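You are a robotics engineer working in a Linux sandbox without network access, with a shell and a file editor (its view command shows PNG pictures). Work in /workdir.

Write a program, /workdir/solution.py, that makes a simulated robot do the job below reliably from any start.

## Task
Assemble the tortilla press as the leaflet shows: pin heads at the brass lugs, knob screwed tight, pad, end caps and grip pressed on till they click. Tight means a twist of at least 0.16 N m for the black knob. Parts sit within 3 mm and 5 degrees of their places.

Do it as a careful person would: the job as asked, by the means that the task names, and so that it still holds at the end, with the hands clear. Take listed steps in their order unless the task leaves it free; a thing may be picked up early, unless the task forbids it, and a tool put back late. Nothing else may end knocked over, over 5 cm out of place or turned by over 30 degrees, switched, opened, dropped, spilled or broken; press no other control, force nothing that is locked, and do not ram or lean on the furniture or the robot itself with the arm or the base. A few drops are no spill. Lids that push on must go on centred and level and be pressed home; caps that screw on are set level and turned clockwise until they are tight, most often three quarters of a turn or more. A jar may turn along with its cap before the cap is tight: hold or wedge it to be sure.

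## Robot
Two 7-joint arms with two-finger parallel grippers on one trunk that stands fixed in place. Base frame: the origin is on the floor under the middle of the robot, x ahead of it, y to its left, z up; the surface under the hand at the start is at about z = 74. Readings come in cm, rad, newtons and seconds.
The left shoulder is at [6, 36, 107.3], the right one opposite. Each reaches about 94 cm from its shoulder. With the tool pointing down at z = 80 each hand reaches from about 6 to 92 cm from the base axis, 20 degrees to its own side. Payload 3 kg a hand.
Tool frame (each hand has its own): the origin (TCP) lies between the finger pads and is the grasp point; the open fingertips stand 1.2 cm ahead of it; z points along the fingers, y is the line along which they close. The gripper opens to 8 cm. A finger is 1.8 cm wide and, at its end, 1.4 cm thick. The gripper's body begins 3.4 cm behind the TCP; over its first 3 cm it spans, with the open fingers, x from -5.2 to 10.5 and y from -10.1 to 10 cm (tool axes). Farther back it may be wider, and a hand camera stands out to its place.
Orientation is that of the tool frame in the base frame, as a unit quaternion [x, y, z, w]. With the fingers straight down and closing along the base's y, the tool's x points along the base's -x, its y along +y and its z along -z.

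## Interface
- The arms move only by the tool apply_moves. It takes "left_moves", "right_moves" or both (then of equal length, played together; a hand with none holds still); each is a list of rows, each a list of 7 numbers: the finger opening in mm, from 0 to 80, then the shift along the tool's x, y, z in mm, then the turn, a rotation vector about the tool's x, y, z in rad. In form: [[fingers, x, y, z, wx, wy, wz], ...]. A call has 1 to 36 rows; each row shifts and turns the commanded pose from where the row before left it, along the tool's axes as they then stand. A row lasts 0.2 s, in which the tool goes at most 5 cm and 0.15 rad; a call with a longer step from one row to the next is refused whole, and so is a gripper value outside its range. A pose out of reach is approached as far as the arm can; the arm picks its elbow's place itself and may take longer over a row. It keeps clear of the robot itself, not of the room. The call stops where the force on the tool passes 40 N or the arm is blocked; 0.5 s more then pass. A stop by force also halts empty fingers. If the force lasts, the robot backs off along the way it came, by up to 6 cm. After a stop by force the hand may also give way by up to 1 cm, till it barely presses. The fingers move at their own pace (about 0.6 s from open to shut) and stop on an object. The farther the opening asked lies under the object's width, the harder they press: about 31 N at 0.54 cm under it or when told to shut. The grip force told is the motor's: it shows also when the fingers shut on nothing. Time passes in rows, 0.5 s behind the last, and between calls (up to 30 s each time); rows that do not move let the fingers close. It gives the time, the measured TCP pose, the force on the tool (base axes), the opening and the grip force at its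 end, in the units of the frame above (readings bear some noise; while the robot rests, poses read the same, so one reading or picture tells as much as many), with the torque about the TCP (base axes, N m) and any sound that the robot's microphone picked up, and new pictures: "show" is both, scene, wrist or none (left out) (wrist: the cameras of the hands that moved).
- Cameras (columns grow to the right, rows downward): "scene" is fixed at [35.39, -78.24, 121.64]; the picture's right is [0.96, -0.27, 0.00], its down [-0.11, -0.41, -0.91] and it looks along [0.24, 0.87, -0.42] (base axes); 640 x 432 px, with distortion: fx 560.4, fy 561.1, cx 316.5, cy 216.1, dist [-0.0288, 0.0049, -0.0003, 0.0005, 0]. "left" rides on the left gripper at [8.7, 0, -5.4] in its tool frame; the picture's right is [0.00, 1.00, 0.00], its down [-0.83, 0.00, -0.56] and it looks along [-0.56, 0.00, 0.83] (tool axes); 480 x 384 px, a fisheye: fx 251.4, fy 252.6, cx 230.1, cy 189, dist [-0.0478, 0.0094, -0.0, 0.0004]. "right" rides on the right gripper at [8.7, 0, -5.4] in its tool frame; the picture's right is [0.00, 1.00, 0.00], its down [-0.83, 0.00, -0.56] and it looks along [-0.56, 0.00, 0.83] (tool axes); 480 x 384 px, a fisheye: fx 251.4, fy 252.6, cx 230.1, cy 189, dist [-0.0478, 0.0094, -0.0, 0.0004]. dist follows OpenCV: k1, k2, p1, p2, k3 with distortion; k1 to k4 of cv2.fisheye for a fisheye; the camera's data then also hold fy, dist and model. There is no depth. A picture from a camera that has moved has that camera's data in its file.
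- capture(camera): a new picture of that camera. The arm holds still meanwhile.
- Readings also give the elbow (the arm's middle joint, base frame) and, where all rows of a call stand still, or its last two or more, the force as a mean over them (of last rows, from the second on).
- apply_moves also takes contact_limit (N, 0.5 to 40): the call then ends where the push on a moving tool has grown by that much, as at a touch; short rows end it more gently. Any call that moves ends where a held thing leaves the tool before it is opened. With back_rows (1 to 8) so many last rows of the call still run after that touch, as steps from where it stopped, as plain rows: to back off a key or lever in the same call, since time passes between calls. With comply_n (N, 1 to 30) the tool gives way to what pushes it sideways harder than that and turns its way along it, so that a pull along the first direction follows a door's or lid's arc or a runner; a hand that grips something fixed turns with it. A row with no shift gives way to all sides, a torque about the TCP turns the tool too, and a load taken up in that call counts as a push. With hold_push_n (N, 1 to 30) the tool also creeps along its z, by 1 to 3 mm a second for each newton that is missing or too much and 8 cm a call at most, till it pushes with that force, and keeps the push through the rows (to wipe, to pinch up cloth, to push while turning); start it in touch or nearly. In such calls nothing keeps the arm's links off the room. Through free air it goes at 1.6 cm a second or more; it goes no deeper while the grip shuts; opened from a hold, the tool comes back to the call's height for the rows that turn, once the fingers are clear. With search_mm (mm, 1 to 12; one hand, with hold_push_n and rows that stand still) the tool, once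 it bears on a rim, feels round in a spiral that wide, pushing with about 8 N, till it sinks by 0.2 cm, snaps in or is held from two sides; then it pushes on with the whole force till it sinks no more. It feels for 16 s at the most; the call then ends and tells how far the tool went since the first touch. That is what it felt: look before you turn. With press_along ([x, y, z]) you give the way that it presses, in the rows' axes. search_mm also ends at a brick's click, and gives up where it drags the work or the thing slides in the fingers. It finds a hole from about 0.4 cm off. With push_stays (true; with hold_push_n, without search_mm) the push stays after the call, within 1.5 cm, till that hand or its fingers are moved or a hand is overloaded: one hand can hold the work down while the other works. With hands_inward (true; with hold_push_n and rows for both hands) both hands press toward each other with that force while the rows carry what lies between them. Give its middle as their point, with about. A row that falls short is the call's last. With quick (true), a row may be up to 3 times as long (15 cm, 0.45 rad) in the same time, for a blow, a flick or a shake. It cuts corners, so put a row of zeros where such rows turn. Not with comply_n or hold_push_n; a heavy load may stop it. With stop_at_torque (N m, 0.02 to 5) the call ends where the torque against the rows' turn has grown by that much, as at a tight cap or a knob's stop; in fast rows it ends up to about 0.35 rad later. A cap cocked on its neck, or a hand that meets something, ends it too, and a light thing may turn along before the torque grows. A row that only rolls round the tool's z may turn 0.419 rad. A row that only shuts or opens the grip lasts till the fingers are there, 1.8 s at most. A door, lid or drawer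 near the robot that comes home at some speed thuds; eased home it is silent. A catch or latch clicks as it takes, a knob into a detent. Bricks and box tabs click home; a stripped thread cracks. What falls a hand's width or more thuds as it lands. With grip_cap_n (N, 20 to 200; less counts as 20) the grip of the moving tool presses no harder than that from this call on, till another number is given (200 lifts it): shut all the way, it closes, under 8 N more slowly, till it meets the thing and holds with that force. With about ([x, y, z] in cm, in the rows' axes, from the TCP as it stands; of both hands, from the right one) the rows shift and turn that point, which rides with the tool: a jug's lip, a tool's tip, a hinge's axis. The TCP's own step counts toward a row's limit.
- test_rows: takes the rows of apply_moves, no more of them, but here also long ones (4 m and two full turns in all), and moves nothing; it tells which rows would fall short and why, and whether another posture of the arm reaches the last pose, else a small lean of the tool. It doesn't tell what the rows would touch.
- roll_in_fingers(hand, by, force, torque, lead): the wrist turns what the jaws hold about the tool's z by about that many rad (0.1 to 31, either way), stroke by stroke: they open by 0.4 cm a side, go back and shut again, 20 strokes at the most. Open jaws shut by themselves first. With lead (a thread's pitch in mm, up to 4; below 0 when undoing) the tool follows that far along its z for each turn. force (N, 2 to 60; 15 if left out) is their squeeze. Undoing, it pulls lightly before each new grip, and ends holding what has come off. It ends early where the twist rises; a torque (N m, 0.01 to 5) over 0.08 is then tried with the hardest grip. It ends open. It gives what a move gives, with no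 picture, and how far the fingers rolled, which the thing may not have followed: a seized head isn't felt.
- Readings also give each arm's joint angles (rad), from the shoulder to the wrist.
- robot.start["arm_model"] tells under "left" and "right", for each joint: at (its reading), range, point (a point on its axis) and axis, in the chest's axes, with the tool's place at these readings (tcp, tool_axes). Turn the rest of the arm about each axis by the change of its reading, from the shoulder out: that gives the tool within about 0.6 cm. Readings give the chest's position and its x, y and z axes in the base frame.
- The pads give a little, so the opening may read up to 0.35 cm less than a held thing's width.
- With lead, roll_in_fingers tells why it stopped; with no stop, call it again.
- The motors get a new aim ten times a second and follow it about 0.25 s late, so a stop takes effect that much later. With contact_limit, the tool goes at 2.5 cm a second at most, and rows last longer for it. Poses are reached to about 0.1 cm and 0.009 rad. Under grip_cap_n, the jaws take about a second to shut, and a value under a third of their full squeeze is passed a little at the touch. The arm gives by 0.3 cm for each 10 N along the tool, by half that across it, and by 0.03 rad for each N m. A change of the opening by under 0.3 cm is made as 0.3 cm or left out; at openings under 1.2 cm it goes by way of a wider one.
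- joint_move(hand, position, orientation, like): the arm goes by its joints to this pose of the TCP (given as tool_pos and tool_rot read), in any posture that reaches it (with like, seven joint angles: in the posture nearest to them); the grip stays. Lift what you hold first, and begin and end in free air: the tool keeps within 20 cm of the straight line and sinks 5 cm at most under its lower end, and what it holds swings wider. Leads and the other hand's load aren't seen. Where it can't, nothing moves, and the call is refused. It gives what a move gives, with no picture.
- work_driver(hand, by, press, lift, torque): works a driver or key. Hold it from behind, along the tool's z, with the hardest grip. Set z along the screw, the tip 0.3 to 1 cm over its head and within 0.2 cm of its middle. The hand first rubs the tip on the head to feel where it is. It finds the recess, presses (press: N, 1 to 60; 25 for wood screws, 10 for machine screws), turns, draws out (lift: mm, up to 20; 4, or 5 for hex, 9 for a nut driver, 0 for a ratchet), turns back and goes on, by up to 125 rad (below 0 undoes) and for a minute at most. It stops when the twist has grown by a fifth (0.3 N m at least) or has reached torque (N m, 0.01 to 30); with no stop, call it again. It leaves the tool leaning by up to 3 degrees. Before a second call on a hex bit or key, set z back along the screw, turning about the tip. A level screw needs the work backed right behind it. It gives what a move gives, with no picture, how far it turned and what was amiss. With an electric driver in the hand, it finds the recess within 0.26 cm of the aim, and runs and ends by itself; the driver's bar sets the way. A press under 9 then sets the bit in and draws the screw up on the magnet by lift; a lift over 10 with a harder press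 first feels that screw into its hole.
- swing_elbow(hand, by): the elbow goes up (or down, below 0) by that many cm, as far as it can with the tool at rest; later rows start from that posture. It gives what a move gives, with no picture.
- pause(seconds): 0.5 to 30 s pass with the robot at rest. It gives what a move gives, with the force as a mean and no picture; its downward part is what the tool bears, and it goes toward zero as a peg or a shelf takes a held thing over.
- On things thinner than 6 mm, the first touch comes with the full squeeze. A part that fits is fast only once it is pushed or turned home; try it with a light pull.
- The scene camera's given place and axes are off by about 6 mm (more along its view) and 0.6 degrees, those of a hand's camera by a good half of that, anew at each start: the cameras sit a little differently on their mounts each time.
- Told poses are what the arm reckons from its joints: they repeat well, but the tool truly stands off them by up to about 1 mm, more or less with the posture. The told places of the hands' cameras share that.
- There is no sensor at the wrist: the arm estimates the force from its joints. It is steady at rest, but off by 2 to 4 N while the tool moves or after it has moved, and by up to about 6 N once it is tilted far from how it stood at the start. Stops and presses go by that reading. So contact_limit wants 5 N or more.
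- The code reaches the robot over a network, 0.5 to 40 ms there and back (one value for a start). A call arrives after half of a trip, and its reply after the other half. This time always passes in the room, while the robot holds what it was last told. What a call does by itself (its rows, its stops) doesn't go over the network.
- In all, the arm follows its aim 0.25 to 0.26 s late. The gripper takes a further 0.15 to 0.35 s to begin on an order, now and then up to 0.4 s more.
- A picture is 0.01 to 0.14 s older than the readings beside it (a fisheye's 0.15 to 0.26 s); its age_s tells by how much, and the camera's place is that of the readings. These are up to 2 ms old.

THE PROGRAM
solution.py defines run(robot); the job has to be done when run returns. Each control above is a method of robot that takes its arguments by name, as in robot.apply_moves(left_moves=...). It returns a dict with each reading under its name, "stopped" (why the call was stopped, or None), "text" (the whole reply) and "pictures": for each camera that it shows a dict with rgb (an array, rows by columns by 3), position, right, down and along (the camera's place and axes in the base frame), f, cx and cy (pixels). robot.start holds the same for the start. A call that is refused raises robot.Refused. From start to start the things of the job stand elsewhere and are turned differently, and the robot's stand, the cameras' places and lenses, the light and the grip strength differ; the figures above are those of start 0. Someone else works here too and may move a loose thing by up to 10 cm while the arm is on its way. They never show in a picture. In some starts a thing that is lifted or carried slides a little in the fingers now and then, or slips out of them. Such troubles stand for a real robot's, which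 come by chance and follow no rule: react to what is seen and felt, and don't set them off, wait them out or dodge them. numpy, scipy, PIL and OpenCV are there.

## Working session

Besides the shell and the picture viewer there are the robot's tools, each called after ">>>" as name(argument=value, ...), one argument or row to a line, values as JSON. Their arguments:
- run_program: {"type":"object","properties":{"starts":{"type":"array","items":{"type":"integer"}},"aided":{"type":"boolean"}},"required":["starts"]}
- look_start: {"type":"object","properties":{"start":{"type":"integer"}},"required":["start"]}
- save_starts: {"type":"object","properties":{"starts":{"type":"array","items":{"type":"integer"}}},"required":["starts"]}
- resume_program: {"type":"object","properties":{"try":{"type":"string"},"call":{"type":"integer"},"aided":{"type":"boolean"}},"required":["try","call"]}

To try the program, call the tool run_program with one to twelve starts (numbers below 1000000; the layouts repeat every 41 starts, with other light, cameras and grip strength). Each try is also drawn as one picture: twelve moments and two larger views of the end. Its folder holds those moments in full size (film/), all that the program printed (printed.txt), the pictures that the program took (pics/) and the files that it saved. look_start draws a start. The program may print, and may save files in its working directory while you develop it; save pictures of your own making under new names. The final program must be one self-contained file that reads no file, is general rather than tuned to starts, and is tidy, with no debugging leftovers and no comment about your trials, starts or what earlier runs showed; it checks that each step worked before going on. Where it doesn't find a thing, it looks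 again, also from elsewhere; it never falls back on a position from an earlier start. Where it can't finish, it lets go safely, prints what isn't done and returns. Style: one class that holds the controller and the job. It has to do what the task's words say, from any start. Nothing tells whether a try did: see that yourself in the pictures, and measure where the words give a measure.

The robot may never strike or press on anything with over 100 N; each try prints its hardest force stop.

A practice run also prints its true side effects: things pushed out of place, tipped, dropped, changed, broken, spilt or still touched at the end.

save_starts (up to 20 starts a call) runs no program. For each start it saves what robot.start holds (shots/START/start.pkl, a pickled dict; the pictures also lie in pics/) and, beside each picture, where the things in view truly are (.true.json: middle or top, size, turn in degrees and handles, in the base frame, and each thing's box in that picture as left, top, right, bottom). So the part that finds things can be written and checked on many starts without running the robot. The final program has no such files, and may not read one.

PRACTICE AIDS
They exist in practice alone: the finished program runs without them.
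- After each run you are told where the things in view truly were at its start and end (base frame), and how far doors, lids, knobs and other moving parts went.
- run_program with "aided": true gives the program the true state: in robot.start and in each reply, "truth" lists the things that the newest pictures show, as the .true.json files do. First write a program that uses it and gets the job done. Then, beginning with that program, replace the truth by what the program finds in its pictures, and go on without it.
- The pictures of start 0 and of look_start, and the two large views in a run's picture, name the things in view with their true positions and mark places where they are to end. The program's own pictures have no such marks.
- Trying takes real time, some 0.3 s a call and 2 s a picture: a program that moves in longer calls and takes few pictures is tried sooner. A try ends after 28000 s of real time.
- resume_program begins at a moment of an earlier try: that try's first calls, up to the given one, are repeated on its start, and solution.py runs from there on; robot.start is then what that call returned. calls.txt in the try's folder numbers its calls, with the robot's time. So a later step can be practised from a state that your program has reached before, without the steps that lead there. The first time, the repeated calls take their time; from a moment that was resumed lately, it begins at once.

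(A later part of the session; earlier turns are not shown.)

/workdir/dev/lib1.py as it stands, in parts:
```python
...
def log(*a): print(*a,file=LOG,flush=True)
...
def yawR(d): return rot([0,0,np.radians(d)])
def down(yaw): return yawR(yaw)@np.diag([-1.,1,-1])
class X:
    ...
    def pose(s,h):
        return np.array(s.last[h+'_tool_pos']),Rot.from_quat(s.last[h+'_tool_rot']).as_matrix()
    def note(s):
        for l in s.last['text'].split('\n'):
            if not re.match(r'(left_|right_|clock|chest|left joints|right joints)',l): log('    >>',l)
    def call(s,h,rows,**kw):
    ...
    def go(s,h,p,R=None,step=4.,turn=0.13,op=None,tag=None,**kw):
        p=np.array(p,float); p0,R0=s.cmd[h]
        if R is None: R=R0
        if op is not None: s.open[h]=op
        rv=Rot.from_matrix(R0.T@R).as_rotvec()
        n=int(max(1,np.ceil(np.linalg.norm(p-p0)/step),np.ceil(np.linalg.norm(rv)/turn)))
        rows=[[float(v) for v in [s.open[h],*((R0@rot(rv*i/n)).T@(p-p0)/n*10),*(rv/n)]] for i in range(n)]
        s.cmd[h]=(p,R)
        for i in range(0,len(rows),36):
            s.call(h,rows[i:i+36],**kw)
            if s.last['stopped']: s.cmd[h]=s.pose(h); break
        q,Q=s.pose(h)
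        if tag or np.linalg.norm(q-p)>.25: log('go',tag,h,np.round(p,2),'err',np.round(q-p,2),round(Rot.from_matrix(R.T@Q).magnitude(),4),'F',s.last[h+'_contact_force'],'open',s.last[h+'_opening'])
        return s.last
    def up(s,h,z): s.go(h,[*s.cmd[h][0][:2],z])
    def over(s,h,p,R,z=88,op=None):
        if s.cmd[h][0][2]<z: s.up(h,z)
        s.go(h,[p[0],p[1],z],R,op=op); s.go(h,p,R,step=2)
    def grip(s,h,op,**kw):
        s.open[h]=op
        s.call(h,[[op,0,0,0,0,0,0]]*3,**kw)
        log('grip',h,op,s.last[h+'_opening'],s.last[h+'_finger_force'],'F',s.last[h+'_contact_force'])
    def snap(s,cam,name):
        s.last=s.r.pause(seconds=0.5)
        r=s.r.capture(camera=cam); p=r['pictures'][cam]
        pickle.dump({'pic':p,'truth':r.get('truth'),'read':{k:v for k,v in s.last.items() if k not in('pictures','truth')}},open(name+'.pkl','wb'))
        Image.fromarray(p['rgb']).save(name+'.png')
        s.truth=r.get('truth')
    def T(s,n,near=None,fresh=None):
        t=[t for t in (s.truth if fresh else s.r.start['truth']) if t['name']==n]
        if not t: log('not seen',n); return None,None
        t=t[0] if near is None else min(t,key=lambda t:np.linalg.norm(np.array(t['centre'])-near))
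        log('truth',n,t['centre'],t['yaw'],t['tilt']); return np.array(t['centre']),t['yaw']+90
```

View /workdir/m0.png

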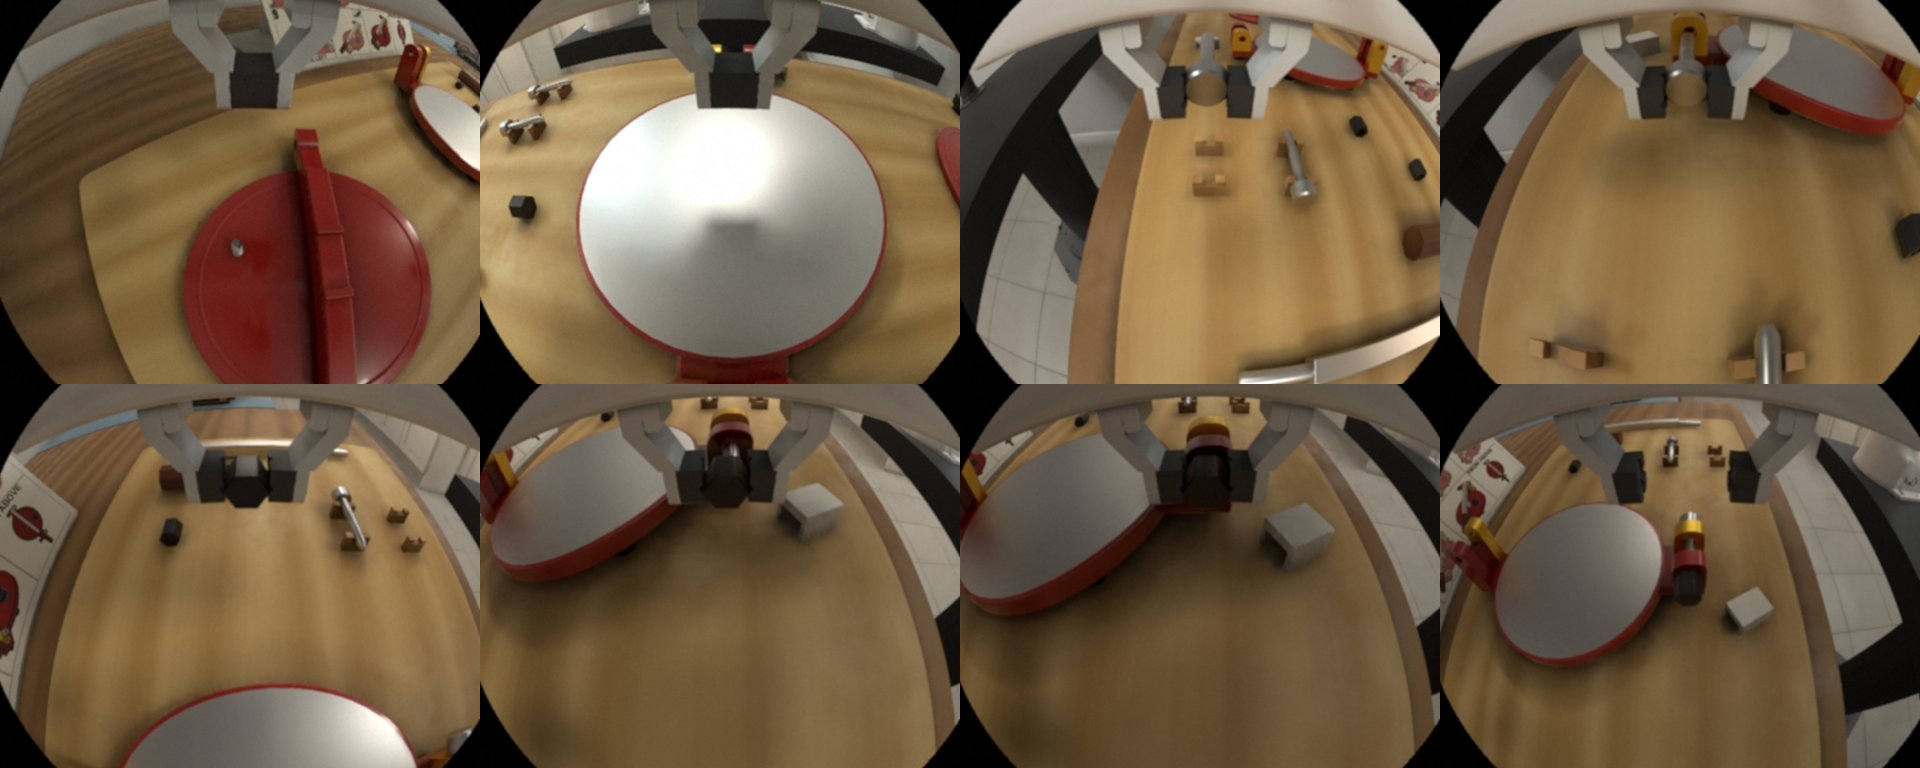

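```bash
cd /workdir; cat dev/lib1.py > solution.py; cat >> solution.py <<'E'
def run(robot):
    x=X(robot); L,R='left','right'
    B,by=x.T('press base'); B[2]=75.4; RB=yawR(by); b=lambda *v: B+RB@np.array(v)
    def fresh(h,n,k=None):
        c,y=x.T(n,near=k); x.over(h,[c[0],c[1],90],down(0),z=90); x.snap(h,'look'); return x.T(n,near=c,fresh=1)
    def show(h,tag,*names):
        x.snap(h,tag)
        for n in names: x.T(n,near=x.pose(h)[0],fresh=1)
    def pin(X_,Z,k):
        c,py=fresh(R,'steel pin',k); py+=180; g=c+yawR(py)@[-3.45+1.1-.95,0,0]
        x.over(R,g,down(py),op=36); x.grip(R,0); x.up(R,87)
        x.over(R,b(X_,-2.14-5.8-.95-.6,Z),down(by+90),z=87); show(R,'pin_pre%d'%Z,'steel pin')
        for d in (4.5,3.7,2.8,1,0): x.go(R,b(X_,-2.14-.95-d,Z),step=.25,tag='pin %s'%d,contact_limit=15)
        x.grip(R,36); x.up(R,90); show(R,'pin_done%d'%Z,'steel pin','press lid','press lever')
    def cap(X_,Z,k):
        c,cy=fresh(R,'black end cap',k); cy=cy-90
        g=c+[0,0,.55]+yawR(cy)@[.2,0,0]
        x.over(R,g,down(cy+180),op=36); x.grip(R,0); x.up(R,87)
        x.over(R,b(X_,3.66+1.1+.5,Z+.6),down(by-90),z=87)
        e=x.pose(R)[0]-x.cmd[R][0]
        x.go(R,b(X_,3.66+1.1-1.45,Z+.6)-e,step=.15,tag='cap',contact_limit=15)
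        x.grip(R,36); x.up(R,90); show(R,'cap_on%d'%Z,'black end cap','steel pin')
        c1,_=x.T('black end cap',near=x.pose(R)[0],fresh=1); c2,_=x.T('steel pin',near=x.pose(R)[0],fresh=1)
        m=(c1+RB[:,1]*.9+c2-RB[:,1]*3.45)/2
        x.over(R,m+[0,0,3],down(by),z=90,op=80); e=x.pose(R)[0]-x.cmd[R][0]; x.go(R,m-e,step=.3,tag='sq',contact_limit=8); show(R,'sq_pre%d'%Z,'black end cap','steel pin')
        x.grip(R,0); show(R,'sq%d'%Z,'black end cap','steel pin'); x.grip(R,80); x.up(R,90); show(R,'sq_done%d'%Z,'black end cap','steel pin')
    parkL=lambda:(x.up(L,95),x.go(L,[45,35,100],down(0))); parkR=lambda:(x.up(R,95),x.go(R,[45,-40,100],down(0)))
    parkR()
    c,ly=fresh(L,'press lid'); c=c+yawR(ly)@[1.5,0,0]; c[2]=75.4
    g=c+yawR(ly)@[-0.6,0,2.35]
    x.over(L,g,down(ly+180),op=40); x.grip(L,0); x.up(L,86); show(L,'lid_held','press lid'); log(x.last['left_contact_force'],x.last['left_ft_torque'])
    x.go(L,b(-.6,0,10.6),down(by+180)); x.go(L,b(-.6,0,2.4+2.35+3),step=2); show(L,'lid_pre','press lid')
    for z in (2,1,.3,0,-.15): x.go(L,b(-.6,0,2.4+2.35+z),step=.3,tag='lid')
    x.grip(L,40); x.up(L,90); show(L,'lid_done','press lid','press base'); log(b(-1.5,0,0))
    parkL(); pin(-10.42,3.87,[44,-28,77]); cap(-10.42,3.87,[60,-21,76]); parkR()
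    c,py=fresh(L,'white pad'); py=(py+90)%180-90
    x.over(L,[c[0],c[1],75.4+1.7],down(py),op=45); x.grip(L,0); x.up(L,88)
    x.over(L,b(-.5,0,2.4+2.73+1.7+.4),down(by)); show(L,'pad_pre','white pad')
    for z in (-.3,-.6,-.9,-1.2,-1.5,-1.8): x.go(L,b(-.5,0,2.4+2.73+1.7+z),step=.1,tag='pad %s'%z,contact_limit=30)
    x.grip(L,45); x.up(L,90); show(L,'pad_done','white pad')
    c,py=fresh(L,'black knob')
    x.over(L,[c[0],c[1],75.4+2.2],down(0),op=55); x.grip(L,0); x.up(L,88)
    x.over(L,b(-2,-5.2,2.4+2.05+2.2+.4),down(by)); show(L,'knob_pre','black knob')
    for z in (-.2,-.5,-.8,-1.1):
        x.go(L,b(-2,-5.2,2.4+2.05+2.2+z),step=.1,tag='knob %s'%z,contact_limit=6)
        if x.last['stopped']: break
    show(L,'knob_set','black knob')
    for k in range(4):
        x.last=robot.roll_in_fingers(hand=L,by=12,force=20,torque=0.25,lead=1.25); x.note(); x.cmd[L]=x.pose(L); log(x.pose(L)[0],x.last['left_opening']); show(L,'knob_%d'%k,'black knob')
    x.open[L]=45; parkL()
    c,ly=fresh(R,'press lever')
    x.over(R,c+yawR(ly)@[3.5,0,.7],down(ly),op=36); x.grip(R,0); x.up(R,88); log(x.last['right_contact_force'])
    x.over(R,b(3.5,0,6.6+.7+2.5),down(by)); show(R,'lever_pre','press lever')
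    for z in (1.5,.5,0,-.15): x.go(R,b(3.5,0,7.3+z),step=.3,tag='lever',contact_limit=10)
    x.grip(R,36); x.up(R,92); show(R,'lever_done','press lever')
    pin(10.42,6.6,[51,-28,77]); cap(10.42,6.6,[66,-27,76])
    c,gy=fresh(R,'wooden grip')
    x.over(R,c+yawR(gy)@[-1,0,.3],down(gy),op=46); x.grip(R,0); x.up(R,90)
    x.over(R,b(-11.4-5.25-.5,0,6.9),down(by),z=90); show(R,'grip_pre','wooden grip')
    for d in (1,2,3,3.4,3.7,4,4.3,4.6):
        x.go(R,b(-11.4-5.25+d,0,6.9),step=.15,tag='grip %s'%d,contact_limit=30); show(R,'g','wooden grip','press base')
    x.grip(R,46); x.up(R,95); show(R,'grip_done','wooden grip','press base'); parkR()
E
```

```text
(no output)
```

>>> run_program(
  starts=[38],
  aided=true,
)

```text
start 38: the program ran to its end; ended at 318 s after 238 calls; force stops 4, the hardest at 81 N; side effects: none; picture: runs/010_start38/film.png
truly, at the start (base frame, cm): press base middle [58.7, -6.3, 79.3], turned -89.0 degrees; press lid middle [63.6, 22.1, 76.9], turned 60.0 degrees; press lever middle [57.7, -41.8, 76.2], turned -89.0 degrees; steel pin middle [44.5, -27.8, 77.0], turned -179.0 degrees; steel pin middle [51.0, -27.7, 77.0], turned -179.0 degrees; white pad middle [43.8, -2.9, 76.3], turned 119.0 degrees; black knob middle [42.4, 27.3, 76.8], turned 28.0 degrees; wooden grip middle [64.4, -34.8, 76.7], turned -89.0 degrees; black end cap middle [59.9, -21.4, 76.2], turned 90.0 degrees; black end cap middle [66.0, -26.8, 76.2], turned 90.0 degrees; bamboo prep board middle [56.7, -6.4, 75.5], turned -89.0 degrees
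truly, at the end (base frame, cm): press base middle [62.7, -6.1, 79.3], turned -88.0 degrees; press lid middle [61.1, -5.8, 79.3], turned -86.0 degrees; press lever middle [62.8, -5.8, 81.7], turned -90.0 degrees; steel pin middle [52.3, -6.7, 79.1], turned -178.0 degrees; steel pin middle [73.1, -8.9, 81.8], turned -165.0 degrees; white pad middle [62.5, -7.4, 79.7], turned 178.0 degrees; black knob middle [53.6, -16.3, 76.8], turned 160.0 degrees; wooden grip middle [46.7, -6.3, 76.7], turned -87.0 degrees; black end cap middle [46.8, -3.1, 76.2], turned 16.0 degrees; black end cap middle [69.3, 0.4, 76.2], turned -43.0 degrees; bamboo prep board middle [56.7, -6.4, 75.5], turned -89.0 degrees
```

```bash
cd /workdir; sed 's/truth //; s/ \(left\|right\)//; s/^go //' runs/010*/log.txt | grep -v '^None' | cut -c1-230
```

```text
press base [58.7, -6.3, 79.3] -89.0 0
press lid [63.6, 22.1, 76.9] 60.0 0
press lid [63.6, 22.1, 76.9] 60.0 0
grip 0 1.59 25.5 F [0.2, 1.5, 1.1]
press lid [63.6, 22.1, 85.2] 60.0 0
[-0.9, 0.4, -5.9] [0.11, 0.05, -0.08]
press lid [57.1, -6.3, 81.7] -89.0 0
lid [58.1  -6.31 82.15] err [-0.05  0.01 -0.07] 0.0068 F [0.0, 0.0, -4.7] open 1.59
lid [58.1  -6.31 81.15] err [-0.06  0.04 -0.09] 0.0068 F [-0.3, 0.4, -4.2] open 1.59
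lid [58.1  -6.31 80.45] err [-0.02  0.    0.35] 0.0087 F [-1.8, 0.7, 2.6] open 1.59
lid [58.1  -6.31 80.15] err [ 0.01 -0.03  0.65] 0.0079 F [-3.6, 3.1, 9.4] open 1.59
lid [58.1  -6.31 80.  ] err [ 0.01 -0.03  0.79] 0.0079 F [-3.6, 3.1, 12.2] open 1.59
grip 40 3.99 0.0 F [-0.7, -0.2, 0.7]
press lid [57.2, -6.4, 79.3] -89.0 0
press base [58.7, -6.3, 79.3] -89.0 0
[57.20022846 -6.32617861 75.4       ]
steel pin [44.5, -27.8, 77.0] -179.0 90
steel pin [44.5, -27.8, 77.0] -179.0 90
grip 0 1.69 26.1 F [0.9, -1.0, 0.4]
steel pin [48.4, -12.7, 79.3] -180.0 90
pin 4.5 [ 48.41 -14.07  79.27] err [-0.   -0.03  0.08] 0.0037 F [0.4, 0.6, -1.5] open 1.69
pin 3.7 [ 48.4  -13.27  79.27] err [-0.03 -0.05  0.07] 0.0037 F [-0.2, -1.1, 0.0] open 1.69
pin 2.8 [ 48.38 -12.37  79.27] err [-0.02 -0.02  0.09] 0.0005 F [0.1, -1.6, -1.3] open 1.71
pin 1 [ 48.35 -10.57  79.27] err [-0.01  0.03  0.07] 0.0021 F [0.4, -1.0, -1.5] open 1.71
pin 0 [48.34 -9.57 79.27] err [-0.02 -0.17  0.02] 0.004 F [0.4, -5.3, -1.6] open 1.71
grip 36 3.4 0.0 F [-9.2, 0.1, 1.3]
steel pin [48.6, -6.5, 79.1] -179.0 90
press lid [57.5, -6.0, 79.3] -86.0 0
press lever [57.7, -41.8, 76.2] -89.0 90
black end cap [59.9, -21.4, 76.2] 90.0 90
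black end cap [59.9, -21.4, 76.2] 90.0 90
grip 0 1.76 26.0 F [-0.3, -1.1, 0.5]
cap [48.31 -3.19 79.8 ] err [0.02 0.08 0.17] 0.0005 F [-0.2, -0.4, 0.1] open 1.76
grip 36 3.55 0.1 F [-0.7, 0.5, 0.1]
black end cap [46.8, -3.1, 76.2] 16.0 90
steel pin [48.6, -7.8, 79.2] -170.0 88
black end cap [46.8, -3.1, 76.2] 16.0 90
steel pin [48.6, -7.8, 79.2] -170.0 88
    >> stops so far: 1, the hardest at 40 N
    >> stopped in row 5 (right hand): the force on the tool passed its limit at 40 N (the readings are from after the stop); the commanded pose is now the measured one
    >> stops so far: 1, the hardest at 40 N
    >> stopped in row 3 (right hand): the force on the tool changed by as much as was asked; the commanded pose now lies on the row's line, as far along as the tool got
sq [47.72 -6.72 77.7 ] err [ 0.08 -0.1   3.47] 0.002 F [-0.1, -1.6, 1.5] open 8.0
black end cap [46.8, -3.1, 76.2] 16.0 90
steel pin [48.6, -7.8, 79.2] -171.0 88
    >> stops so far: 1, the hardest at 40 N
grip 0 4.29 25.6 F [-0.3, -1.3, 4.3]
black end cap [46.8, -3.1, 76.2] 16.0 90
steel pin [48.5, -6.6, 79.1] -178.0 90
    >> stops so far: 1, the hardest at 40 N
grip 80 8.0 0.0 F [0.1, -0.3, 0.6]
    >> stops so far: 1, the hardest at 40 N
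black end cap [46.8, -3.1, 76.2] 16.0 90
steel pin [48.5, -7.1, 79.1] -178.0 90
    >> stops so far: 1, the hardest at 40 N
    >> stops so far: 1, the hardest at 40 N
white pad [43.8, -2.9, 76.3] 119.0 0
    >> stops so far: 1, the hardest at 40 N
    >> stops so far: 1, the hardest at 40 N
white pad [43.8, -2.9, 76.3] 119.0 0
    >> stops so far: 1, the hardest at 40 N
    >> stops so far: 1, the hardest at 40 N
    >> stops so far: 1, the hardest at 40 N
grip 0 2.23 25.9 F [-0.4, 0.4, 0.5]
    >> stops so far: 1, the hardest at 40 N
    >> stops so far: 1, the hardest at 40 N
    >> stops so far: 1, the hardest at 40 N
white pad [58.2, -6.3, 81.9] 91.0 0
    >> stops so far: 1, the hardest at 40 N
pad -0.3 [58.2  -6.31 81.93] err [ 0.08 -0.02  0.48] 0.0015 F [-4.0, 3.4, 13.5] open 2.23
    >> stops so far: 1, the hardest at 40 N
pad -0.6 [58.2  -6.31 81.63] err [ 0.12 -0.01  0.67] 0.0047 F [-2.0, 2.1, 16.6] open 2.23
    >> stops so far: 1, the hardest at 40 N
pad -0.9 [58.2  -6.31 81.33] err [ 0.18 -0.03  0.84] 0.0047 F [-1.0, 4.1, 18.7] open 2.23
    >> stops so far: 1, the hardest at 40 N
pad -1.2 [58.2  -6.31 81.03] err [ 0.18 -0.04  1.13] 0.0084 F [-1.3, 3.7, 22.9] open 2.23
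    >> stops so far: 1, the hardest at 40 N
pad -1.5 [58.2  -6.31 80.73] err [ 0.19 -0.06  1.4 ] 0.0106 F [-3.3, 5.9, 28.9] open 2.23
    >> stops so far: 2, the hardest at 81 N
    >> stopped in row 3 (left hand): the force on the tool passed its limit at 81 N (the readings are from after the stop); the commanded pose is now the measured one
pad -1.8 [58.2  -6.31 80.43] err [ 0.22 -0.11  1.34] 0.0087 F [-0.6, 0.7, 1.8] open 2.28
    >> stops so far: 2, the hardest at 81 N
grip 45 4.49 0.0 F [0.6, -0.4, 0.5]
    >> stops so far: 2, the hardest at 81 N
white pad [58.5, -7.7, 79.7] 161.0 90
black knob [42.4, 27.3, 76.8] 28.0 0
    >> stops so far: 2, the hardest at 81 N
    >> stops so far: 2, the hardest at 81 N
black knob [42.4, 27.3, 76.8] 28.0 0
    >> stops so far: 2, the hardest at 81 N
    >> stops so far: 2, the hardest at 81 N
    >> stops so far: 2, the hardest at 81 N
grip 0 3.19 26.2 F [0.6, 0.2, 0.2]
    >> stops so far: 2, the hardest at 81 N
    >> stops so far: 2, the hardest at 81 N
    >> stops so far: 2, the hardest at 81 N
black knob [56.7, -11.6, 81.7] 29.0 1
    >> stops so far: 2, the hardest at 81 N
    >> stopped in row 6 (left hand): the force on the tool changed by as much as was asked; the commanded pose now lies on the row's line, as far along as the tool got
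knob -0.2 [ 56.79 -11.53  81.85] err [ 0.02 -0.08  0.25] 0.0084 F [-0.6, -0.3, 1.1] open 3.19
black knob [56.7, -11.6, 81.4] 29.0 1
    >> stops so far: 2, the hardest at 81 N
    >> fingers rolled: 4.538
    >> strokes: 2
    >> stopped: the grip shut on nothing
[ 56.84 -11.55  81.82] 0.0
black knob [53.6, -16.3, 76.8] 160.0 180
    >> stops so far: 2, the hardest at 81 N
    >> fingers rolled: 0.0
    >> strokes: 0
    >> stopped: the jaws are shut, and hold nothing
[ 56.84 -11.55  81.82] 0.0
black knob [53.6, -16.3, 76.8] 160.0 180
    >> stops so far: 2, the hardest at 81 N
    >> fingers rolled: 0.0
    >> strokes: 0
    >> stopped: the jaws are shut, and hold nothing
[ 56.84 -11.55  81.82] 0.0
black knob [53.6, -16.3, 76.8] 160.0 180
    >> stops so far: 2, the hardest at 81 N
    >> fingers rolled: 0.0
    >> strokes: 0
    >> stopped: the jaws are shut, and hold nothing
[ 56.84 -11.55  81.82] 0.0
black knob [53.6, -16.3, 76.8] 160.0 180
    >> stops so far: 2, the hardest at 81 N
    >> stops so far: 2, the hardest at 81 N
press lever [57.7, -41.8, 76.2] -89.0 90
    >> stops so far: 2, the hardest at 81 N
    >> stops so far: 2, the hardest at 81 N
press lever [57.7, -41.8, 76.2] -89.0 90
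    >> stops so far: 2, the hardest at 81 N
    >> stops so far: 2, the hardest at 81 N
    >> stops so far: 2, the hardest at 81 N
grip 0 1.57 25.9 F [-0.3, -0.3, 0.5]
    >> stops so far: 2, the hardest at 81 N
[-0.5, -0.4, -3.3]
    >> stops so far: 2, the hardest at 81 N
    >> stops so far: 2, the hardest at 81 N
press lever [58.7, -6.2, 84.2] -89.0 92
    >> stops so far: 2, the hardest at 81 N
lever [62.2  -6.24 84.2 ] err [-0.17 -0.03 -0.25] 0.0051 F [-1.2, -0.4, -0.3] open 1.57
    >> stops so far: 2, the hardest at 81 N
lever [62.2  -6.24 83.2 ] err [-0.17 -0.02 -0.24] 0.0051 F [-0.2, 0.9, -0.2] open 1.57
    >> stops so far: 2, the hardest at 81 N
lever [62.2  -6.24 82.7 ] err [-0.14  0.01 -0.2 ] 0.0051 F [-0.8, 0.9, 0.3] open 1.57
    >> stops so far: 2, the hardest at 81 N
lever [62.2  -6.24 82.55] err [-0.13  0.01 -0.07] 0.0086 F [-1.1, 0.4, 1.9] open 1.57
    >> stops so far: 2, the hardest at 81 N
grip 36 3.58 0.1 F [0.1, -1.1, -0.4]
    >> stops so far: 2, the hardest at 81 N
press lever [58.8, -6.3, 81.7] -89.0 92
steel pin [51.0, -27.7, 77.0] -179.0 90
    >> stops so far: 2, the hardest at 81 N
    >> stops so far: 2, the hardest at 81 N
steel pin [51.0, -27.7, 77.0] -179.0 90
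    >> stops so far: 2, the hardest at 81 N
    >> stops so far: 2, the hardest at 81 N
    >> stops so far: 2, the hardest at 81 N
grip 0 1.69 25.8 F [3.2, -1.5, 0.4]
    >> stops so far: 2, the hardest at 81 N
    >> stops so far: 2, the hardest at 81 N
    >> stops so far: 2, the hardest at 81 N
steel pin [69.1, -12.3, 81.8] 179.0 90
    >> stops so far: 2, the hardest at 81 N
pin 4.5 [ 69.25 -13.71  82.  ] err [-0.07 -0.13 -0.17] 0.0065 F [4.1, -2.0, -0.2] open 1.69
    >> stops so far: 2, the hardest at 81 N
pin 3.7 [ 69.24 -12.91  82.  ] err [-0.06 -0.22 -0.18] 0.0092 F [5.5, -1.8, -0.7] open 1.69
    >> stops so far: 2, the hardest at 81 N
pin 2.8 [ 69.22 -12.01  82.  ] err [-0.02 -0.12 -0.17] 0.0065 F [4.8, -2.9, -0.6] open 1.69
    >> stops so far: 2, the hardest at 81 N
pin 1 [ 69.19 -10.21  82.  ] err [ 0.03 -0.34 -0.21] 0.0037 F [7.0, -8.5, -2.0] open 1.69
    >> stops so far: 2, the hardest at 81 N
pin 0 [69.17 -9.21 82.  ] err [ 0.09 -0.42 -0.24] 0.0059 F [5.3, -8.4, -1.0] open 1.71
    >> stops so far: 2, the hardest at 81 N
grip 36 3.6 0.1 F [-1.2, -1.4, -0.3]
    >> stops so far: 2, the hardest at 81 N
steel pin [69.0, -6.3, 81.9] -166.0 87
press lid [57.0, -5.2, 79.3] -80.0 0
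press lever [58.5, -5.3, 81.7] -83.0 92
black end cap [66.0, -26.8, 76.2] 90.0 90
    >> stops so far: 2, the hardest at 81 N
    >> stops so far: 2, the hardest at 81 N
black end cap [66.0, -26.8, 76.2] 90.0 90
    >> stops so far: 2, the hardest at 81 N
    >> stops so far: 2, the hardest at 81 N
    >> stops so far: 2, the hardest at 81 N
grip 0 1.76 25.6 F [1.3, 0.9, 1.5]
    >> stops so far: 2, the hardest at 81 N
    >> stops so far: 2, the hardest at 81 N
    >> stops so far: 2, the hardest at 81 N
    >> stops so far: 2, the hardest at 81 N
cap [69.36 -3.02 82.89] err [-0.24  0.4  -0.19] 0.0077 F [0.7, 5.2, -0.4] open 1.74
    >> stops so far: 2, the hardest at 81 N
grip 36 3.64 0.0 F [-1.0, -0.9, -0.4]
    >> stops so far: 2, the hardest at 81 N
black end cap [67.7, -0.7, 76.2] -31.0 90
steel pin [69.2, -8.2, 81.9] -173.0 88
black end cap [67.7, -0.7, 76.2] -31.0 90
steel pin [69.2, -8.2, 81.9] -173.0 88
    >> stops so far: 2, the hardest at 81 N
    >> stops so far: 2, the hardest at 81 N
    >> stops so far: 3, the hardest at 81 N
    >> stopped in row 2 (right hand): the force on the tool passed its limit at 41 N (the readings are from after the stop); the commanded pose is now the measured one
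sq [68.52 -5.85 77.43] err [0.13 0.14 6.15] 0.0726 F [1.0, 0.1, 1.0] open 7.96
black end cap [67.7, -0.7, 76.2] -31.0 90
steel pin [69.2, -8.3, 81.9] -170.0 87
    >> stops so far: 3, the hardest at 81 N
grip 0 4.32 25.9 F [-2.0, -4.8, 1.1]
black end cap [67.7, -0.7, 76.2] -31.0 90
steel pin [69.2, -8.0, 81.9] -171.0 88
    >> stops so far: 3, the hardest at 81 N
grip 80 8.0 0.1 F [0.6, -0.3, 0.1]
    >> stops so far: 3, the hardest at 81 N
black end cap [67.7, -0.7, 76.2] -31.0 90
steel pin [69.2, -8.9, 81.8] -161.0 85
wooden grip [64.4, -34.8, 76.7] -89.0 90
    >> stops so far: 3, the hardest at 81 N
    >> stops so far: 3, the hardest at 81 N
wooden grip [64.3, -34.8, 76.7] -89.0 90
    >> stops so far: 3, the hardest at 81 N
    >> stops so far: 4, the hardest at 81 N
    >> stopped in row 6 (right hand): the force on the tool passed its limit at 40 N (the readings are from after the stop); the commanded pose is now the measured one
    >> stops so far: 4, the hardest at 81 N
grip 0 2.59 26.2 F [-1.2, 0.0, -0.6]
    >> stops so far: 4, the hardest at 81 N
    >> stops so far: 4, the hardest at 81 N
    >> stops so far: 4, the hardest at 81 N
wooden grip [42.5, -6.5, 82.5] -89.0 90
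    >> stops so far: 4, the hardest at 81 N
grip 1 [43.05 -6.57 82.3 ] err [-0.51  0.11  0.07] 0.0105 F [-15.9, -1.0, 1.8] open 2.59
wooden grip [43.6, -6.4, 82.4] -89.0 89
press base [59.1, -6.0, 79.3] -89.0 0
    >> stops so far: 4, the hardest at 81 N
grip 2 [44.05 -6.56 82.3 ] err [-0.43  0.1   0.1 ] 0.012 F [-12.2, -1.0, -0.9] open 2.59
wooden grip [44.6, -6.4, 82.4] -89.0 89
press base [60.2, -6.1, 79.3] -88.0 0
    >> stops so far: 4, the hardest at 81 N
grip 3 [45.05 -6.54 82.3 ] err [-0.47  0.09  0.08] 0.0103 F [-10.7, -1.1, -0.6] open 2.59
wooden grip [45.6, -6.4, 82.4] -89.0 89
press base [61.2, -6.1, 79.3] -88.0 0
    >> stops so far: 4, the hardest at 81 N
grip 3.4 [45.45 -6.53 82.3 ] err [-0.58  0.09  0.09] 0.0105 F [-14.2, -1.1, 2.5] open 2.59
wooden grip [45.9, -6.3, 82.4] -89.0 89
press base [61.4, -6.1, 79.3] -88.0 0
    >> stops so far: 4, the hardest at 81 N
grip 3.7 [45.75 -6.53 82.3 ] err [-0.59  0.11  0.04] 0.0119 F [-14.0, 0.7, 2.8] open 2.59
wooden grip [46.2, -6.4, 82.4] -89.0 89
press base [61.7, -6.1, 79.3] -88.0 0
    >> stops so far: 4, the hardest at 81 N
grip 4 [46.05 -6.52 82.3 ] err [-0.57  0.06  0.06] 0.0078 F [-13.7, -0.9, 1.5] open 2.59
wooden grip [46.5, -6.4, 82.4] -89.0 89
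press base [62.0, -6.1, 79.3] -88.0 0
    >> stops so far: 4, the hardest at 81 N
grip 4.3 [46.35 -6.52 82.3 ] err [-0.48  0.09  0.06] 0.0091 F [-11.4, -0.3, -0.2] open 2.59
wooden grip [46.9, -6.4, 82.4] -89.0 89
press base [62.4, -6.1, 79.3] -88.0 0
    >> stops so far: 4, the hardest at 81 N
grip 4.6 [46.65 -6.51 82.3 ] err [-0.52  0.09  0.06] 0.0105 F [-13.1, -0.1, 2.3] open 2.59
wooden grip [47.2, -6.4, 82.4] -89.0 89
press base [62.7, -6.1, 79.3] -88.0 0
    >> stops so far: 4, the hardest at 81 N
grip 46 4.6 0.1 F [-0.1, 0.4, 0.7]
    >> stops so far: 4, the hardest at 81 N
wooden grip [46.7, -6.3, 76.7] -87.0 90
press base [62.7, -6.1, 79.3] -88.0 0
    >> stops so far: 4, the hardest at 81 N
    >> stops so far: 4, the hardest at 81 N
```

```bash
cd /workdir
sed -i "s/if not re.match(r'(left_|right_|clock|chest|left joints|right joints)',l): log('    >>',l)/if not re.match(r'(left_|right_|clock|chest|left joints|right joints|stops so)',l): log('    >>',l[:110])/; s/log('truth',n,t\['centre'\],t\['yaw'\],t\['tilt'\]); return/(quiet or log(n,t['centre'],t['yaw'],t['tilt'])); return/; s/def T(s,n,near=None,fresh=None)/def T(s,n,near=None,fresh=None,quiet=False)/; s/if tag or np.linalg.norm(q-p)>.25: log('go',tag,h,np.round(p,2),'err',np.round(q-p,2),round(Rot.from_matrix(R.T@Q).magnitude(),4),'F',s.last\[h+'_contact_force'\],'open',s.last\[h+'_opening'\])/if tag: log(tag,'at',np.round(q,2),'err',np.round(q-p,2),'F',s.last[h+'_contact_force'])/; s/log('grip',h,op,s.last\[h+'_opening'\],s.last\[h+'_finger_force'\],'F',s.last\[h+'_contact_force'\])/log('grip',op,s.last[h+'_opening'])/" dev/lib1.py
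cat dev/lib1.py > solution.py; cat >> solution.py <<'E'
def run(robot):
    x=X(robot); L,R='left','right'
    def fresh(h,n,k=None):
        c,y=x.T(n,near=k,quiet=1); x.over(h,[c[0],c[1],90],down(0),z=90); x.snap(h,'look'); return x.T(n,near=c,fresh=1,quiet=1)
    def get(h,n): return x.T(n,near=x.pose(h)[0],fresh=1,quiet=1)
    def show(h,tag,*names):
        x.snap(h,tag); log('==',tag)
        for n in names: x.T(n,near=x.pose(h)[0],fresh=1)
    def frm(h,n):
        x.snap(h,'tmp'); c,y=get(h,n)
        if c is None: x.snap('scene','tmp'); c,y=get(h,n)
        Q=yawR(y); o=c+Q@[1.5 if n=='press lid' else 0,0,0]; o[2]=75.4
        return (lambda *v: o+Q@np.array(v)),y
    def servo(h,n,want,it=2):
        for i in range(it):
            x.snap(h,'tmp'); c,_=get(h,n); x.go(h,x.cmd[h][0]+want-c,step=.5)
        x.snap(h,'pre_'+n[-3:]); log('servo',n,np.round(get(h,n)[0]-want,2))
    def rel(h,d,**k): x.go(h,x.cmd[h][0]+np.array(d),**k)
    def pin(X_,Z,k):
        c,py=fresh(R,'steel pin',k); py+=180; g=c+yawR(py)@[-3.45+1.1-.95,0,0]
        x.over(R,g,down(py),op=30); x.grip(R,0); x.up(R,87); b,by=frm(R,'press base'); ey=yawR(by)[:,1]
        x.over(R,b(X_,-2.14-5.8-.95-.6,Z),down(by+90),z=87); servo(R,'steel pin',b(X_,-2.14-.6-3.45,Z))
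        for d in (2.5,1.5,2.3): rel(R,ey*d,step=.25,tag='pin',contact_limit=8)
        x.grip(R,23); x.up(R,90); show(R,'pin_done%d'%Z,'steel pin','press lid','press base')
    def cap(X_,Z,k):
        c,cy=fresh(R,'black end cap',k); cy=cy-90
        g=c+[0,0,.55]+yawR(cy)@[.2,0,0]
        x.over(R,g,down(cy+180),op=36); x.grip(R,0); x.up(R,87); b,by=frm(R,'press base'); ey=yawR(by)[:,1]
        x.over(R,b(X_,3.66+1.1+.5,Z+.6),down(by-90),z=87); x.snap(R,'tmp'); p,_=get(R,'steel pin'); servo(R,'black end cap',p+ey*(3.45+.9+.5))
        rel(R,-ey*1.9,step=.15,tag='cap',contact_limit=8)
        x.grip(R,23); x.up(R,90); show(R,'cap_on%d'%Z,'black end cap','steel pin')
        c1,_=get(R,'black end cap'); c2,_=get(R,'steel pin')
        if c1[2]<78: raise SystemExit
        m=(c1+ey*.9+c2-ey*3.45)/2
        x.over(R,m+[0,0,3],down(by),z=90,op=80); e=x.pose(R)[0]-x.cmd[R][0]; x.go(R,m-e+[0,0,.1],step=.3,tag='sq',contact_limit=8); show(R,'sq_pre%d'%Z)
        x.grip(R,0); show(R,'sq%d'%Z); x.grip(R,80); x.up(R,90); show(R,'sq_done%d'%Z,'black end cap','steel pin')
    parkL=lambda:(x.up(L,95),x.go(L,[45,35,100],down(0))); parkR=lambda:(x.up(R,95),x.go(R,[45,-40,100],down(0)))
    parkR(); b,by=frm(R,'press base')
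    c,ly=fresh(L,'press lid'); c=c+yawR(ly)@[1.5,0,0]; c[2]=75.4
    x.over(L,c+yawR(ly)@[-0.6,0,2.35],down(ly+180),op=40); x.grip(L,0); x.up(L,86)
    x.go(L,b(-.6,0,10.6),down(by+180)); x.go(L,b(-.6,0,2.4+2.35+3),step=2); servo(L,'press lid',b(-1.5,0,3.9+2.5))
    rel(L,[0,0,-2.6],step=.3,tag='lid'); x.grip(L,30); x.up(L,90); show(L,'lid_done','press lid','press base')
    parkL(); pin(-10.42,3.85,[44,-28,77]); cap(-10.42,3.85,[60,-21,76]); parkR()
    c,py=fresh(L,'white pad'); py=(py+90)%180-90
    x.over(L,[c[0],c[1],75.4+1.7],down(py),op=45); x.grip(L,0); x.up(L,88); l,ly=frm(L,'press lid')
    x.over(L,l(-.5,0,2.4+2.73+1.7+.6),down(ly)); servo(L,'white pad',l(-.5,0,2.4+2.73+.9+.6))
    for z in (.8,.4,.3,.2,.2,.2,.2): rel(L,[0,0,-z],step=.1,tag='pad',contact_limit=25)
    x.grip(L,32); x.up(L,90); show(L,'pad_done','white pad')
    c,py=fresh(L,'black knob')
    x.over(L,[c[0],c[1],75.4+2.2],down(0),op=55); x.grip(L,0); x.up(L,88); l,ly=frm(L,'press lid')
    x.over(L,l(-2,-5.2,2.4+2.05+2.2+.5),down(ly)); servo(L,'black knob',l(-2,-5.2,2.4+2.05+1.4+.5))
    rel(L,[0,0,-1.8],step=.1,tag='knob',contact_limit=6)
    show(L,'knob_set','black knob')
    for k in range(3):
        x.last=robot.roll_in_fingers(hand=L,by=12,force=20,torque=0.25,lead=1.25); x.note(); x.cmd[L]=x.pose(L); log(x.pose(L)[0],x.last['left_opening']); show(L,'knob_%d'%k,'black knob','press lid')
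    x.open[L]=45; parkL()
    c,ly=fresh(R,'press lever')
    x.over(R,c+yawR(ly)@[3.5,0,.7],down(ly),op=36); x.grip(R,0); x.up(R,88); b,by=frm(R,'press base')
    x.over(R,b(3.5,0,6.6+.7+2.5),down(by)); servo(R,'press lever',b(0,0,6.6+2.3))
    rel(R,[0,0,-2.4],step=.3,tag='lever',contact_limit=6)
    x.grip(R,24); x.up(R,92); show(R,'lever_done','press lever')
    pin(10.42,6.6,[51,-28,77]); cap(10.42,6.6,[66,-27,76])
    c,gy=fresh(R,'wooden grip')
    x.over(R,c+yawR(gy)@[-1,0,.3],down(gy),op=46); x.grip(R,0); x.up(R,90); x.snap(R,'tmp'); c,ly=get(R,'press lever'); ex=yawR(ly)[:,0]
    x.over(R,c-ex*(11.4+5.25+.5)+[0,0,.3],down(ly),z=90); servo(R,'wooden grip',c-ex*(11.4+4.25+.5))
    for d in (1.5,1.5,.6,.3,.3,.3,.3,.3):
        rel(R,ex*d,step=.15,tag='grip',contact_limit=25)
    x.grip(R,34); x.up(R,95); show(R,'grip_done','wooden grip','press lever','press base'); parkR()
E
```

```text
(no output)
```

>>> run_program(
  starts=[38],
  aided=true,
)

```text
start 38: the program ran to its end; ended at 348 s after 292 calls; force stops 0; side effects: none; picture: runs/011_start38/film.png
truly, at the start (base frame, cm): press base middle [58.7, -6.3, 79.3], turned -89.0 degrees; press lid middle [63.6, 22.1, 76.9], turned 60.0 degrees; press lever middle [57.7, -41.8, 76.2], turned -89.0 degrees; steel pin middle [44.5, -27.8, 77.0], turned -179.0 degrees; steel pin middle [51.0, -27.7, 77.0], turned -179.0 degrees; white pad middle [43.8, -2.9, 76.3], turned 119.0 degrees; black knob middle [42.4, 27.3, 76.8], turned 28.0 degrees; wooden grip middle [64.4, -34.8, 76.7], turned -89.0 degrees; black end cap middle [59.9, -21.4, 76.2], turned 90.0 degrees; black end cap middle [66.0, -26.8, 76.2], turned 90.0 degrees; bamboo prep board middle [56.7, -6.4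, 75.5], turned -89.0 degrees
truly, at the end (base frame, cm): press base middle [58.8, -6.3, 79.3], turned -89.0 degrees; press lid middle [57.4, -6.1, 79.3], turned -88.0 degrees; press lever middle [63.4, -6.3, 82.6], turned -89.0 degrees; steel pin middle [48.5, -6.4, 79.1], turned -179.0 degrees; steel pin middle [69.2, -6.1, 81.9], turned 180.0 degrees; white pad middle [58.4, -6.1, 80.2], turned 92.0 degrees; black knob middle [42.3, 26.5, 76.8], turned 30.0 degrees; wooden grip middle [45.4, -6.3, 79.6], turned -168.0 degrees; black end cap middle [48.4, -3.4, 79.1], turned 180.0 degrees; black end cap middle [69.3, -3.1, 81.9], turned 0.0 degrees; bamboo prep board middle [56.7, -6.4, 75.5], turned -89.0 degrees
```

```bash
cd /workdir; cat runs/011*/log.txt
```

```text
grip 0 1.59
servo press lid [-0.    0.03 -0.  ]
lid at [58.08 -6.27 80.62] err [-0.12 -0.01  0.07] F [-2.0, 0.9, -2.5]
grip 30 2.98
== lid_done
press lid [57.2, -6.3, 79.3] -89.0 0
press base [58.7, -6.3, 79.3] -89.0 0
grip 0 1.69
servo steel pin [ 0.11 -0.03  0.05]
pin at [ 48.44 -13.58  79.35] err [-0.04 -0.07  0.1 ] F [-1.2, -0.2, -1.7]
pin at [ 48.45 -12.05  79.29] err [-0.01 -0.04  0.04] F [-0.8, 0.1, -2.1]
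pin at [48.35 -9.78 79.28] err [-0.07 -0.07  0.03] F [0.2, 0.1, -2.5]
grip 23 2.26
== pin_done3
steel pin [48.4, -6.4, 79.1] -179.0 90
press lid [57.4, -6.1, 79.3] -88.0 0
press base [58.8, -6.3, 79.3] -89.0 0
grip 0 1.76
servo black end cap [-0.02 -0.05  0.  ]
cap at [48.31 -3.26 79.73] err [-0.04 -0.04  0.08] F [0.5, 3.5, -0.3]
grip 23 2.23
== cap_on3
black end cap [48.4, -3.4, 79.1] -175.0 90
steel pin [48.4, -6.6, 79.1] -179.0 90
sq at [48.35 -6.31 79.24] err [-0.07 -0.16  0.06] F [-0.6, 0.3, 0.2]
== sq_pre3
    >> heard: snap
grip 0 7.35
== sq3
grip 80 8.0
== sq_done3
black end cap [48.4, -3.5, 79.1] 180.0 90
steel pin [48.4, -6.5, 79.1] -179.0 90
grip 0 2.23
servo white pad [ 0.    0.07 -0.03]
pad at [58.37 -6.11 82.12] err [-0.03 -0.01  0.23] F [-1.8, 1.8, 6.0]
pad at [58.4  -6.14 82.12] err [ 0.   -0.04  0.63] F [-2.2, 2.6, 13.7]
    >> heard: snap
pad at [58.31 -6.05 80.97] err [-0.09  0.05 -0.22] F [-0.5, -0.2, -3.5]
pad at [58.35 -6.05 80.91] err [-0.05  0.05 -0.08] F [-0.2, 1.3, -0.8]
pad at [58.35 -6.05 80.91] err [-0.05  0.05  0.12] F [-1.3, 2.5, 4.0]
pad at [58.35 -6.05 80.91] err [-0.05  0.05  0.32] F [-2.6, 3.7, 8.1]
pad at [58.36 -6.06 80.91] err [-0.04  0.04  0.52] F [-4.1, 5.0, 12.1]
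grip 32 3.23
== pad_done
white pad [58.4, -6.1, 80.2] 92.0 0
grip 0 3.19
    >> stopped in row 3 (left hand): the held thing left the tool; the commanded pose is now the measured one
    >> left hand out of reach, approached as far as the arm can: row 26 (row 26: the arm is stretched; short by 0.7 c
    >> left hand out of reach, approached as far as the arm can: row 1 (row 1: the arm is stretched; short by 0.5 cm 
    >> left hand out of reach, approached as far as the arm can: row 1 (row 1: the arm is stretched; short by 0.5 cm 
    >> left hand out of reach, approached as far as the arm can: row 1 (row 1: the arm is stretched; short by 0.4 cm 
    >> left hand out of reach, approached as far as the arm can: row 1 (row 1: the arm is stretched; short by 0.5 cm 
    >> left hand out of reach, approached as far as the arm can: row 1 (row 1: the arm is stretched; short by 0.4 cm 
servo black knob [-14.78  37.81  -4.95]
knob at [ 61.16 -22.87  82.4 ] err [-25.49  64.07  -8.25] F [-0.4, 0.1, 0.2]
== knob_set
black knob [42.3, 26.5, 76.8] 30.0 0
    >> fingers rolled: 0.0
    >> strokes: 0
    >> stopped: the jaws are shut, and hold nothing
[ 61.16 -22.86  82.38] 0.0
== knob_0
black knob [42.3, 26.5, 76.8] 30.0 0
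press lid [57.4, -6.1, 79.3] -88.0 0
    >> fingers rolled: 0.0
    >> strokes: 0
    >> stopped: the jaws are shut, and hold nothing
[ 61.16 -22.86  82.38] 0.0
== knob_1
black knob [42.3, 26.5, 76.8] 30.0 0
press lid [57.4, -6.1, 79.3] -88.0 0
    >> fingers rolled: 0.0
    >> strokes: 0
    >> stopped: the jaws are shut, and hold nothing
[ 61.16 -22.86  82.38] 0.0
== knob_2
black knob [42.3, 26.5, 76.8] 30.0 0
press lid [57.4, -6.1, 79.3] -88.0 0
grip 0 1.57
servo press lever [-0.1  0.  -0.2]
    >> stopped in row 7 (right hand): the force on the tool changed by as much as was asked; the commanded pose now l
lever at [62.21 -6.24 83.95] err [-0.19 -0.    1.35] F [-1.4, -0.5, 0.2]
grip 24 2.38
== lever_done
press lever [58.8, -6.6, 82.4] -85.0 97
grip 0 1.66
servo steel pin [-0.03  0.01  0.  ]
pin at [ 69.37 -13.1   82.32] err [-0.02  0.02  0.02] F [-0.6, -1.1, -1.2]
pin at [ 69.37 -11.71  82.24] err [ 0.   -0.09 -0.06] F [-0.2, -1.2, -0.6]
pin at [69.27 -9.47 82.3 ] err [-0.06 -0.15 -0.  ] F [-0.3, -2.7, -0.6]
grip 23 2.26
== pin_done6
steel pin [69.2, -6.1, 81.9] -179.0 90
press lid [57.4, -6.1, 79.3] -88.0 0
press base [58.8, -6.3, 79.3] -89.0 0
grip 0 1.76
servo black end cap [ 0.08 -0.05  0.  ]
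cap at [69.23 -2.98 82.54] err [-0.06 -0.02 -0.06] F [-0.4, 2.0, -2.1]
grip 23 2.25
== cap_on6
black end cap [69.3, -3.1, 81.9] -2.0 90
steel pin [69.2, -6.3, 81.9] 179.0 90
sq at [69.27 -6.   82.  ] err [-0.06 -0.13  0.02] F [0.0, -1.0, -0.8]
== sq_pre6
    >> heard: snap
grip 0 7.38
== sq6
grip 80 8.0
== sq_done6
black end cap [69.3, -3.1, 81.9] 0.0 90
steel pin [69.2, -6.1, 81.9] 179.0 90
grip 0 2.53
servo wooden grip [0.01 0.13 0.  ]
grip at [43.26 -7.67 82.91] err [-0.01 -0.13  0.21] F [-1.0, -0.7, -0.1]
grip at [44.75 -7.55 82.91] err [-0.01 -0.11  0.21] F [-0.8, -0.3, -1.4]
grip at [45.38 -7.51 82.92] err [ 0.02 -0.11  0.22] F [-0.1, -0.3, -1.2]
grip at [45.7  -7.59 82.87] err [ 0.04 -0.21  0.17] F [-1.1, -0.4, -0.7]
grip at [45.99 -7.49 82.91] err [ 0.03 -0.13  0.21] F [-0.2, -0.2, -0.1]
grip at [46.29 -7.51 82.91] err [ 0.03 -0.17  0.21] F [-1.4, -0.5, -0.1]
grip at [46.57 -7.48 82.91] err [ 0.01 -0.17  0.21] F [0.4, 1.2, -0.4]
grip at [46.86 -7.42 82.88] err [ 0.   -0.13  0.18] F [-0.8, 0.2, -0.5]
grip 34 3.44
== grip_done
wooden grip [45.4, -6.3, 79.6] -168.0 180
press lever [63.4, -6.3, 82.6] -89.0 95
press base [58.8, -6.3, 79.3] -89.0 0
```

```bash
cd /workdir
grep -n "" runs/011*/calls.txt | sed -n '112,140p' | cut -d: -f2 | tr '\n' ';'; ls runs/011*/pics | grep left.png | tr '\n' ' '
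```

```text
112 137.2 s apply_moves;113 138.2 s pause;114 138.2 s capture;115 139.1 s apply_moves;116 140.1 s pause;117 140.1 s capture;118 142.3 s apply_moves;119 143.9 s apply_moves;120 145.0 s apply_moves;121 146.1 s apply_moves;122 147.2 s apply_moves;123 148.3 s apply_moves;124 149.4 s apply_moves;125 151.4 s apply_moves;126 152.5 s apply_moves;127 153.5 s pause;128 153.5 s capture;129 156.2 s apply_moves;130 156.9 s apply_moves;131 157.9 s pause;132 157.9 s capture;133 159.2 s apply_moves;134 160.9 s apply_moves;135 162.4 s apply_moves;136 163.6 s apply_moves;137 164.6 s pause;138 164.6 s capture;139 165.4 s apply_moves;140 168.1 s apply_moves;000_left.png 009_left.png 019_left.png 022_left.png 026_left.png 032_left.png 120_left.png 127_left.png 132_left.png 135_left.png 138_left.png 151_left.png 155_left.png 162_left.png 168_left.png 173_left.png 179_left.png 182_left.png 186_left.png 189_left.png 192_left.png 
```

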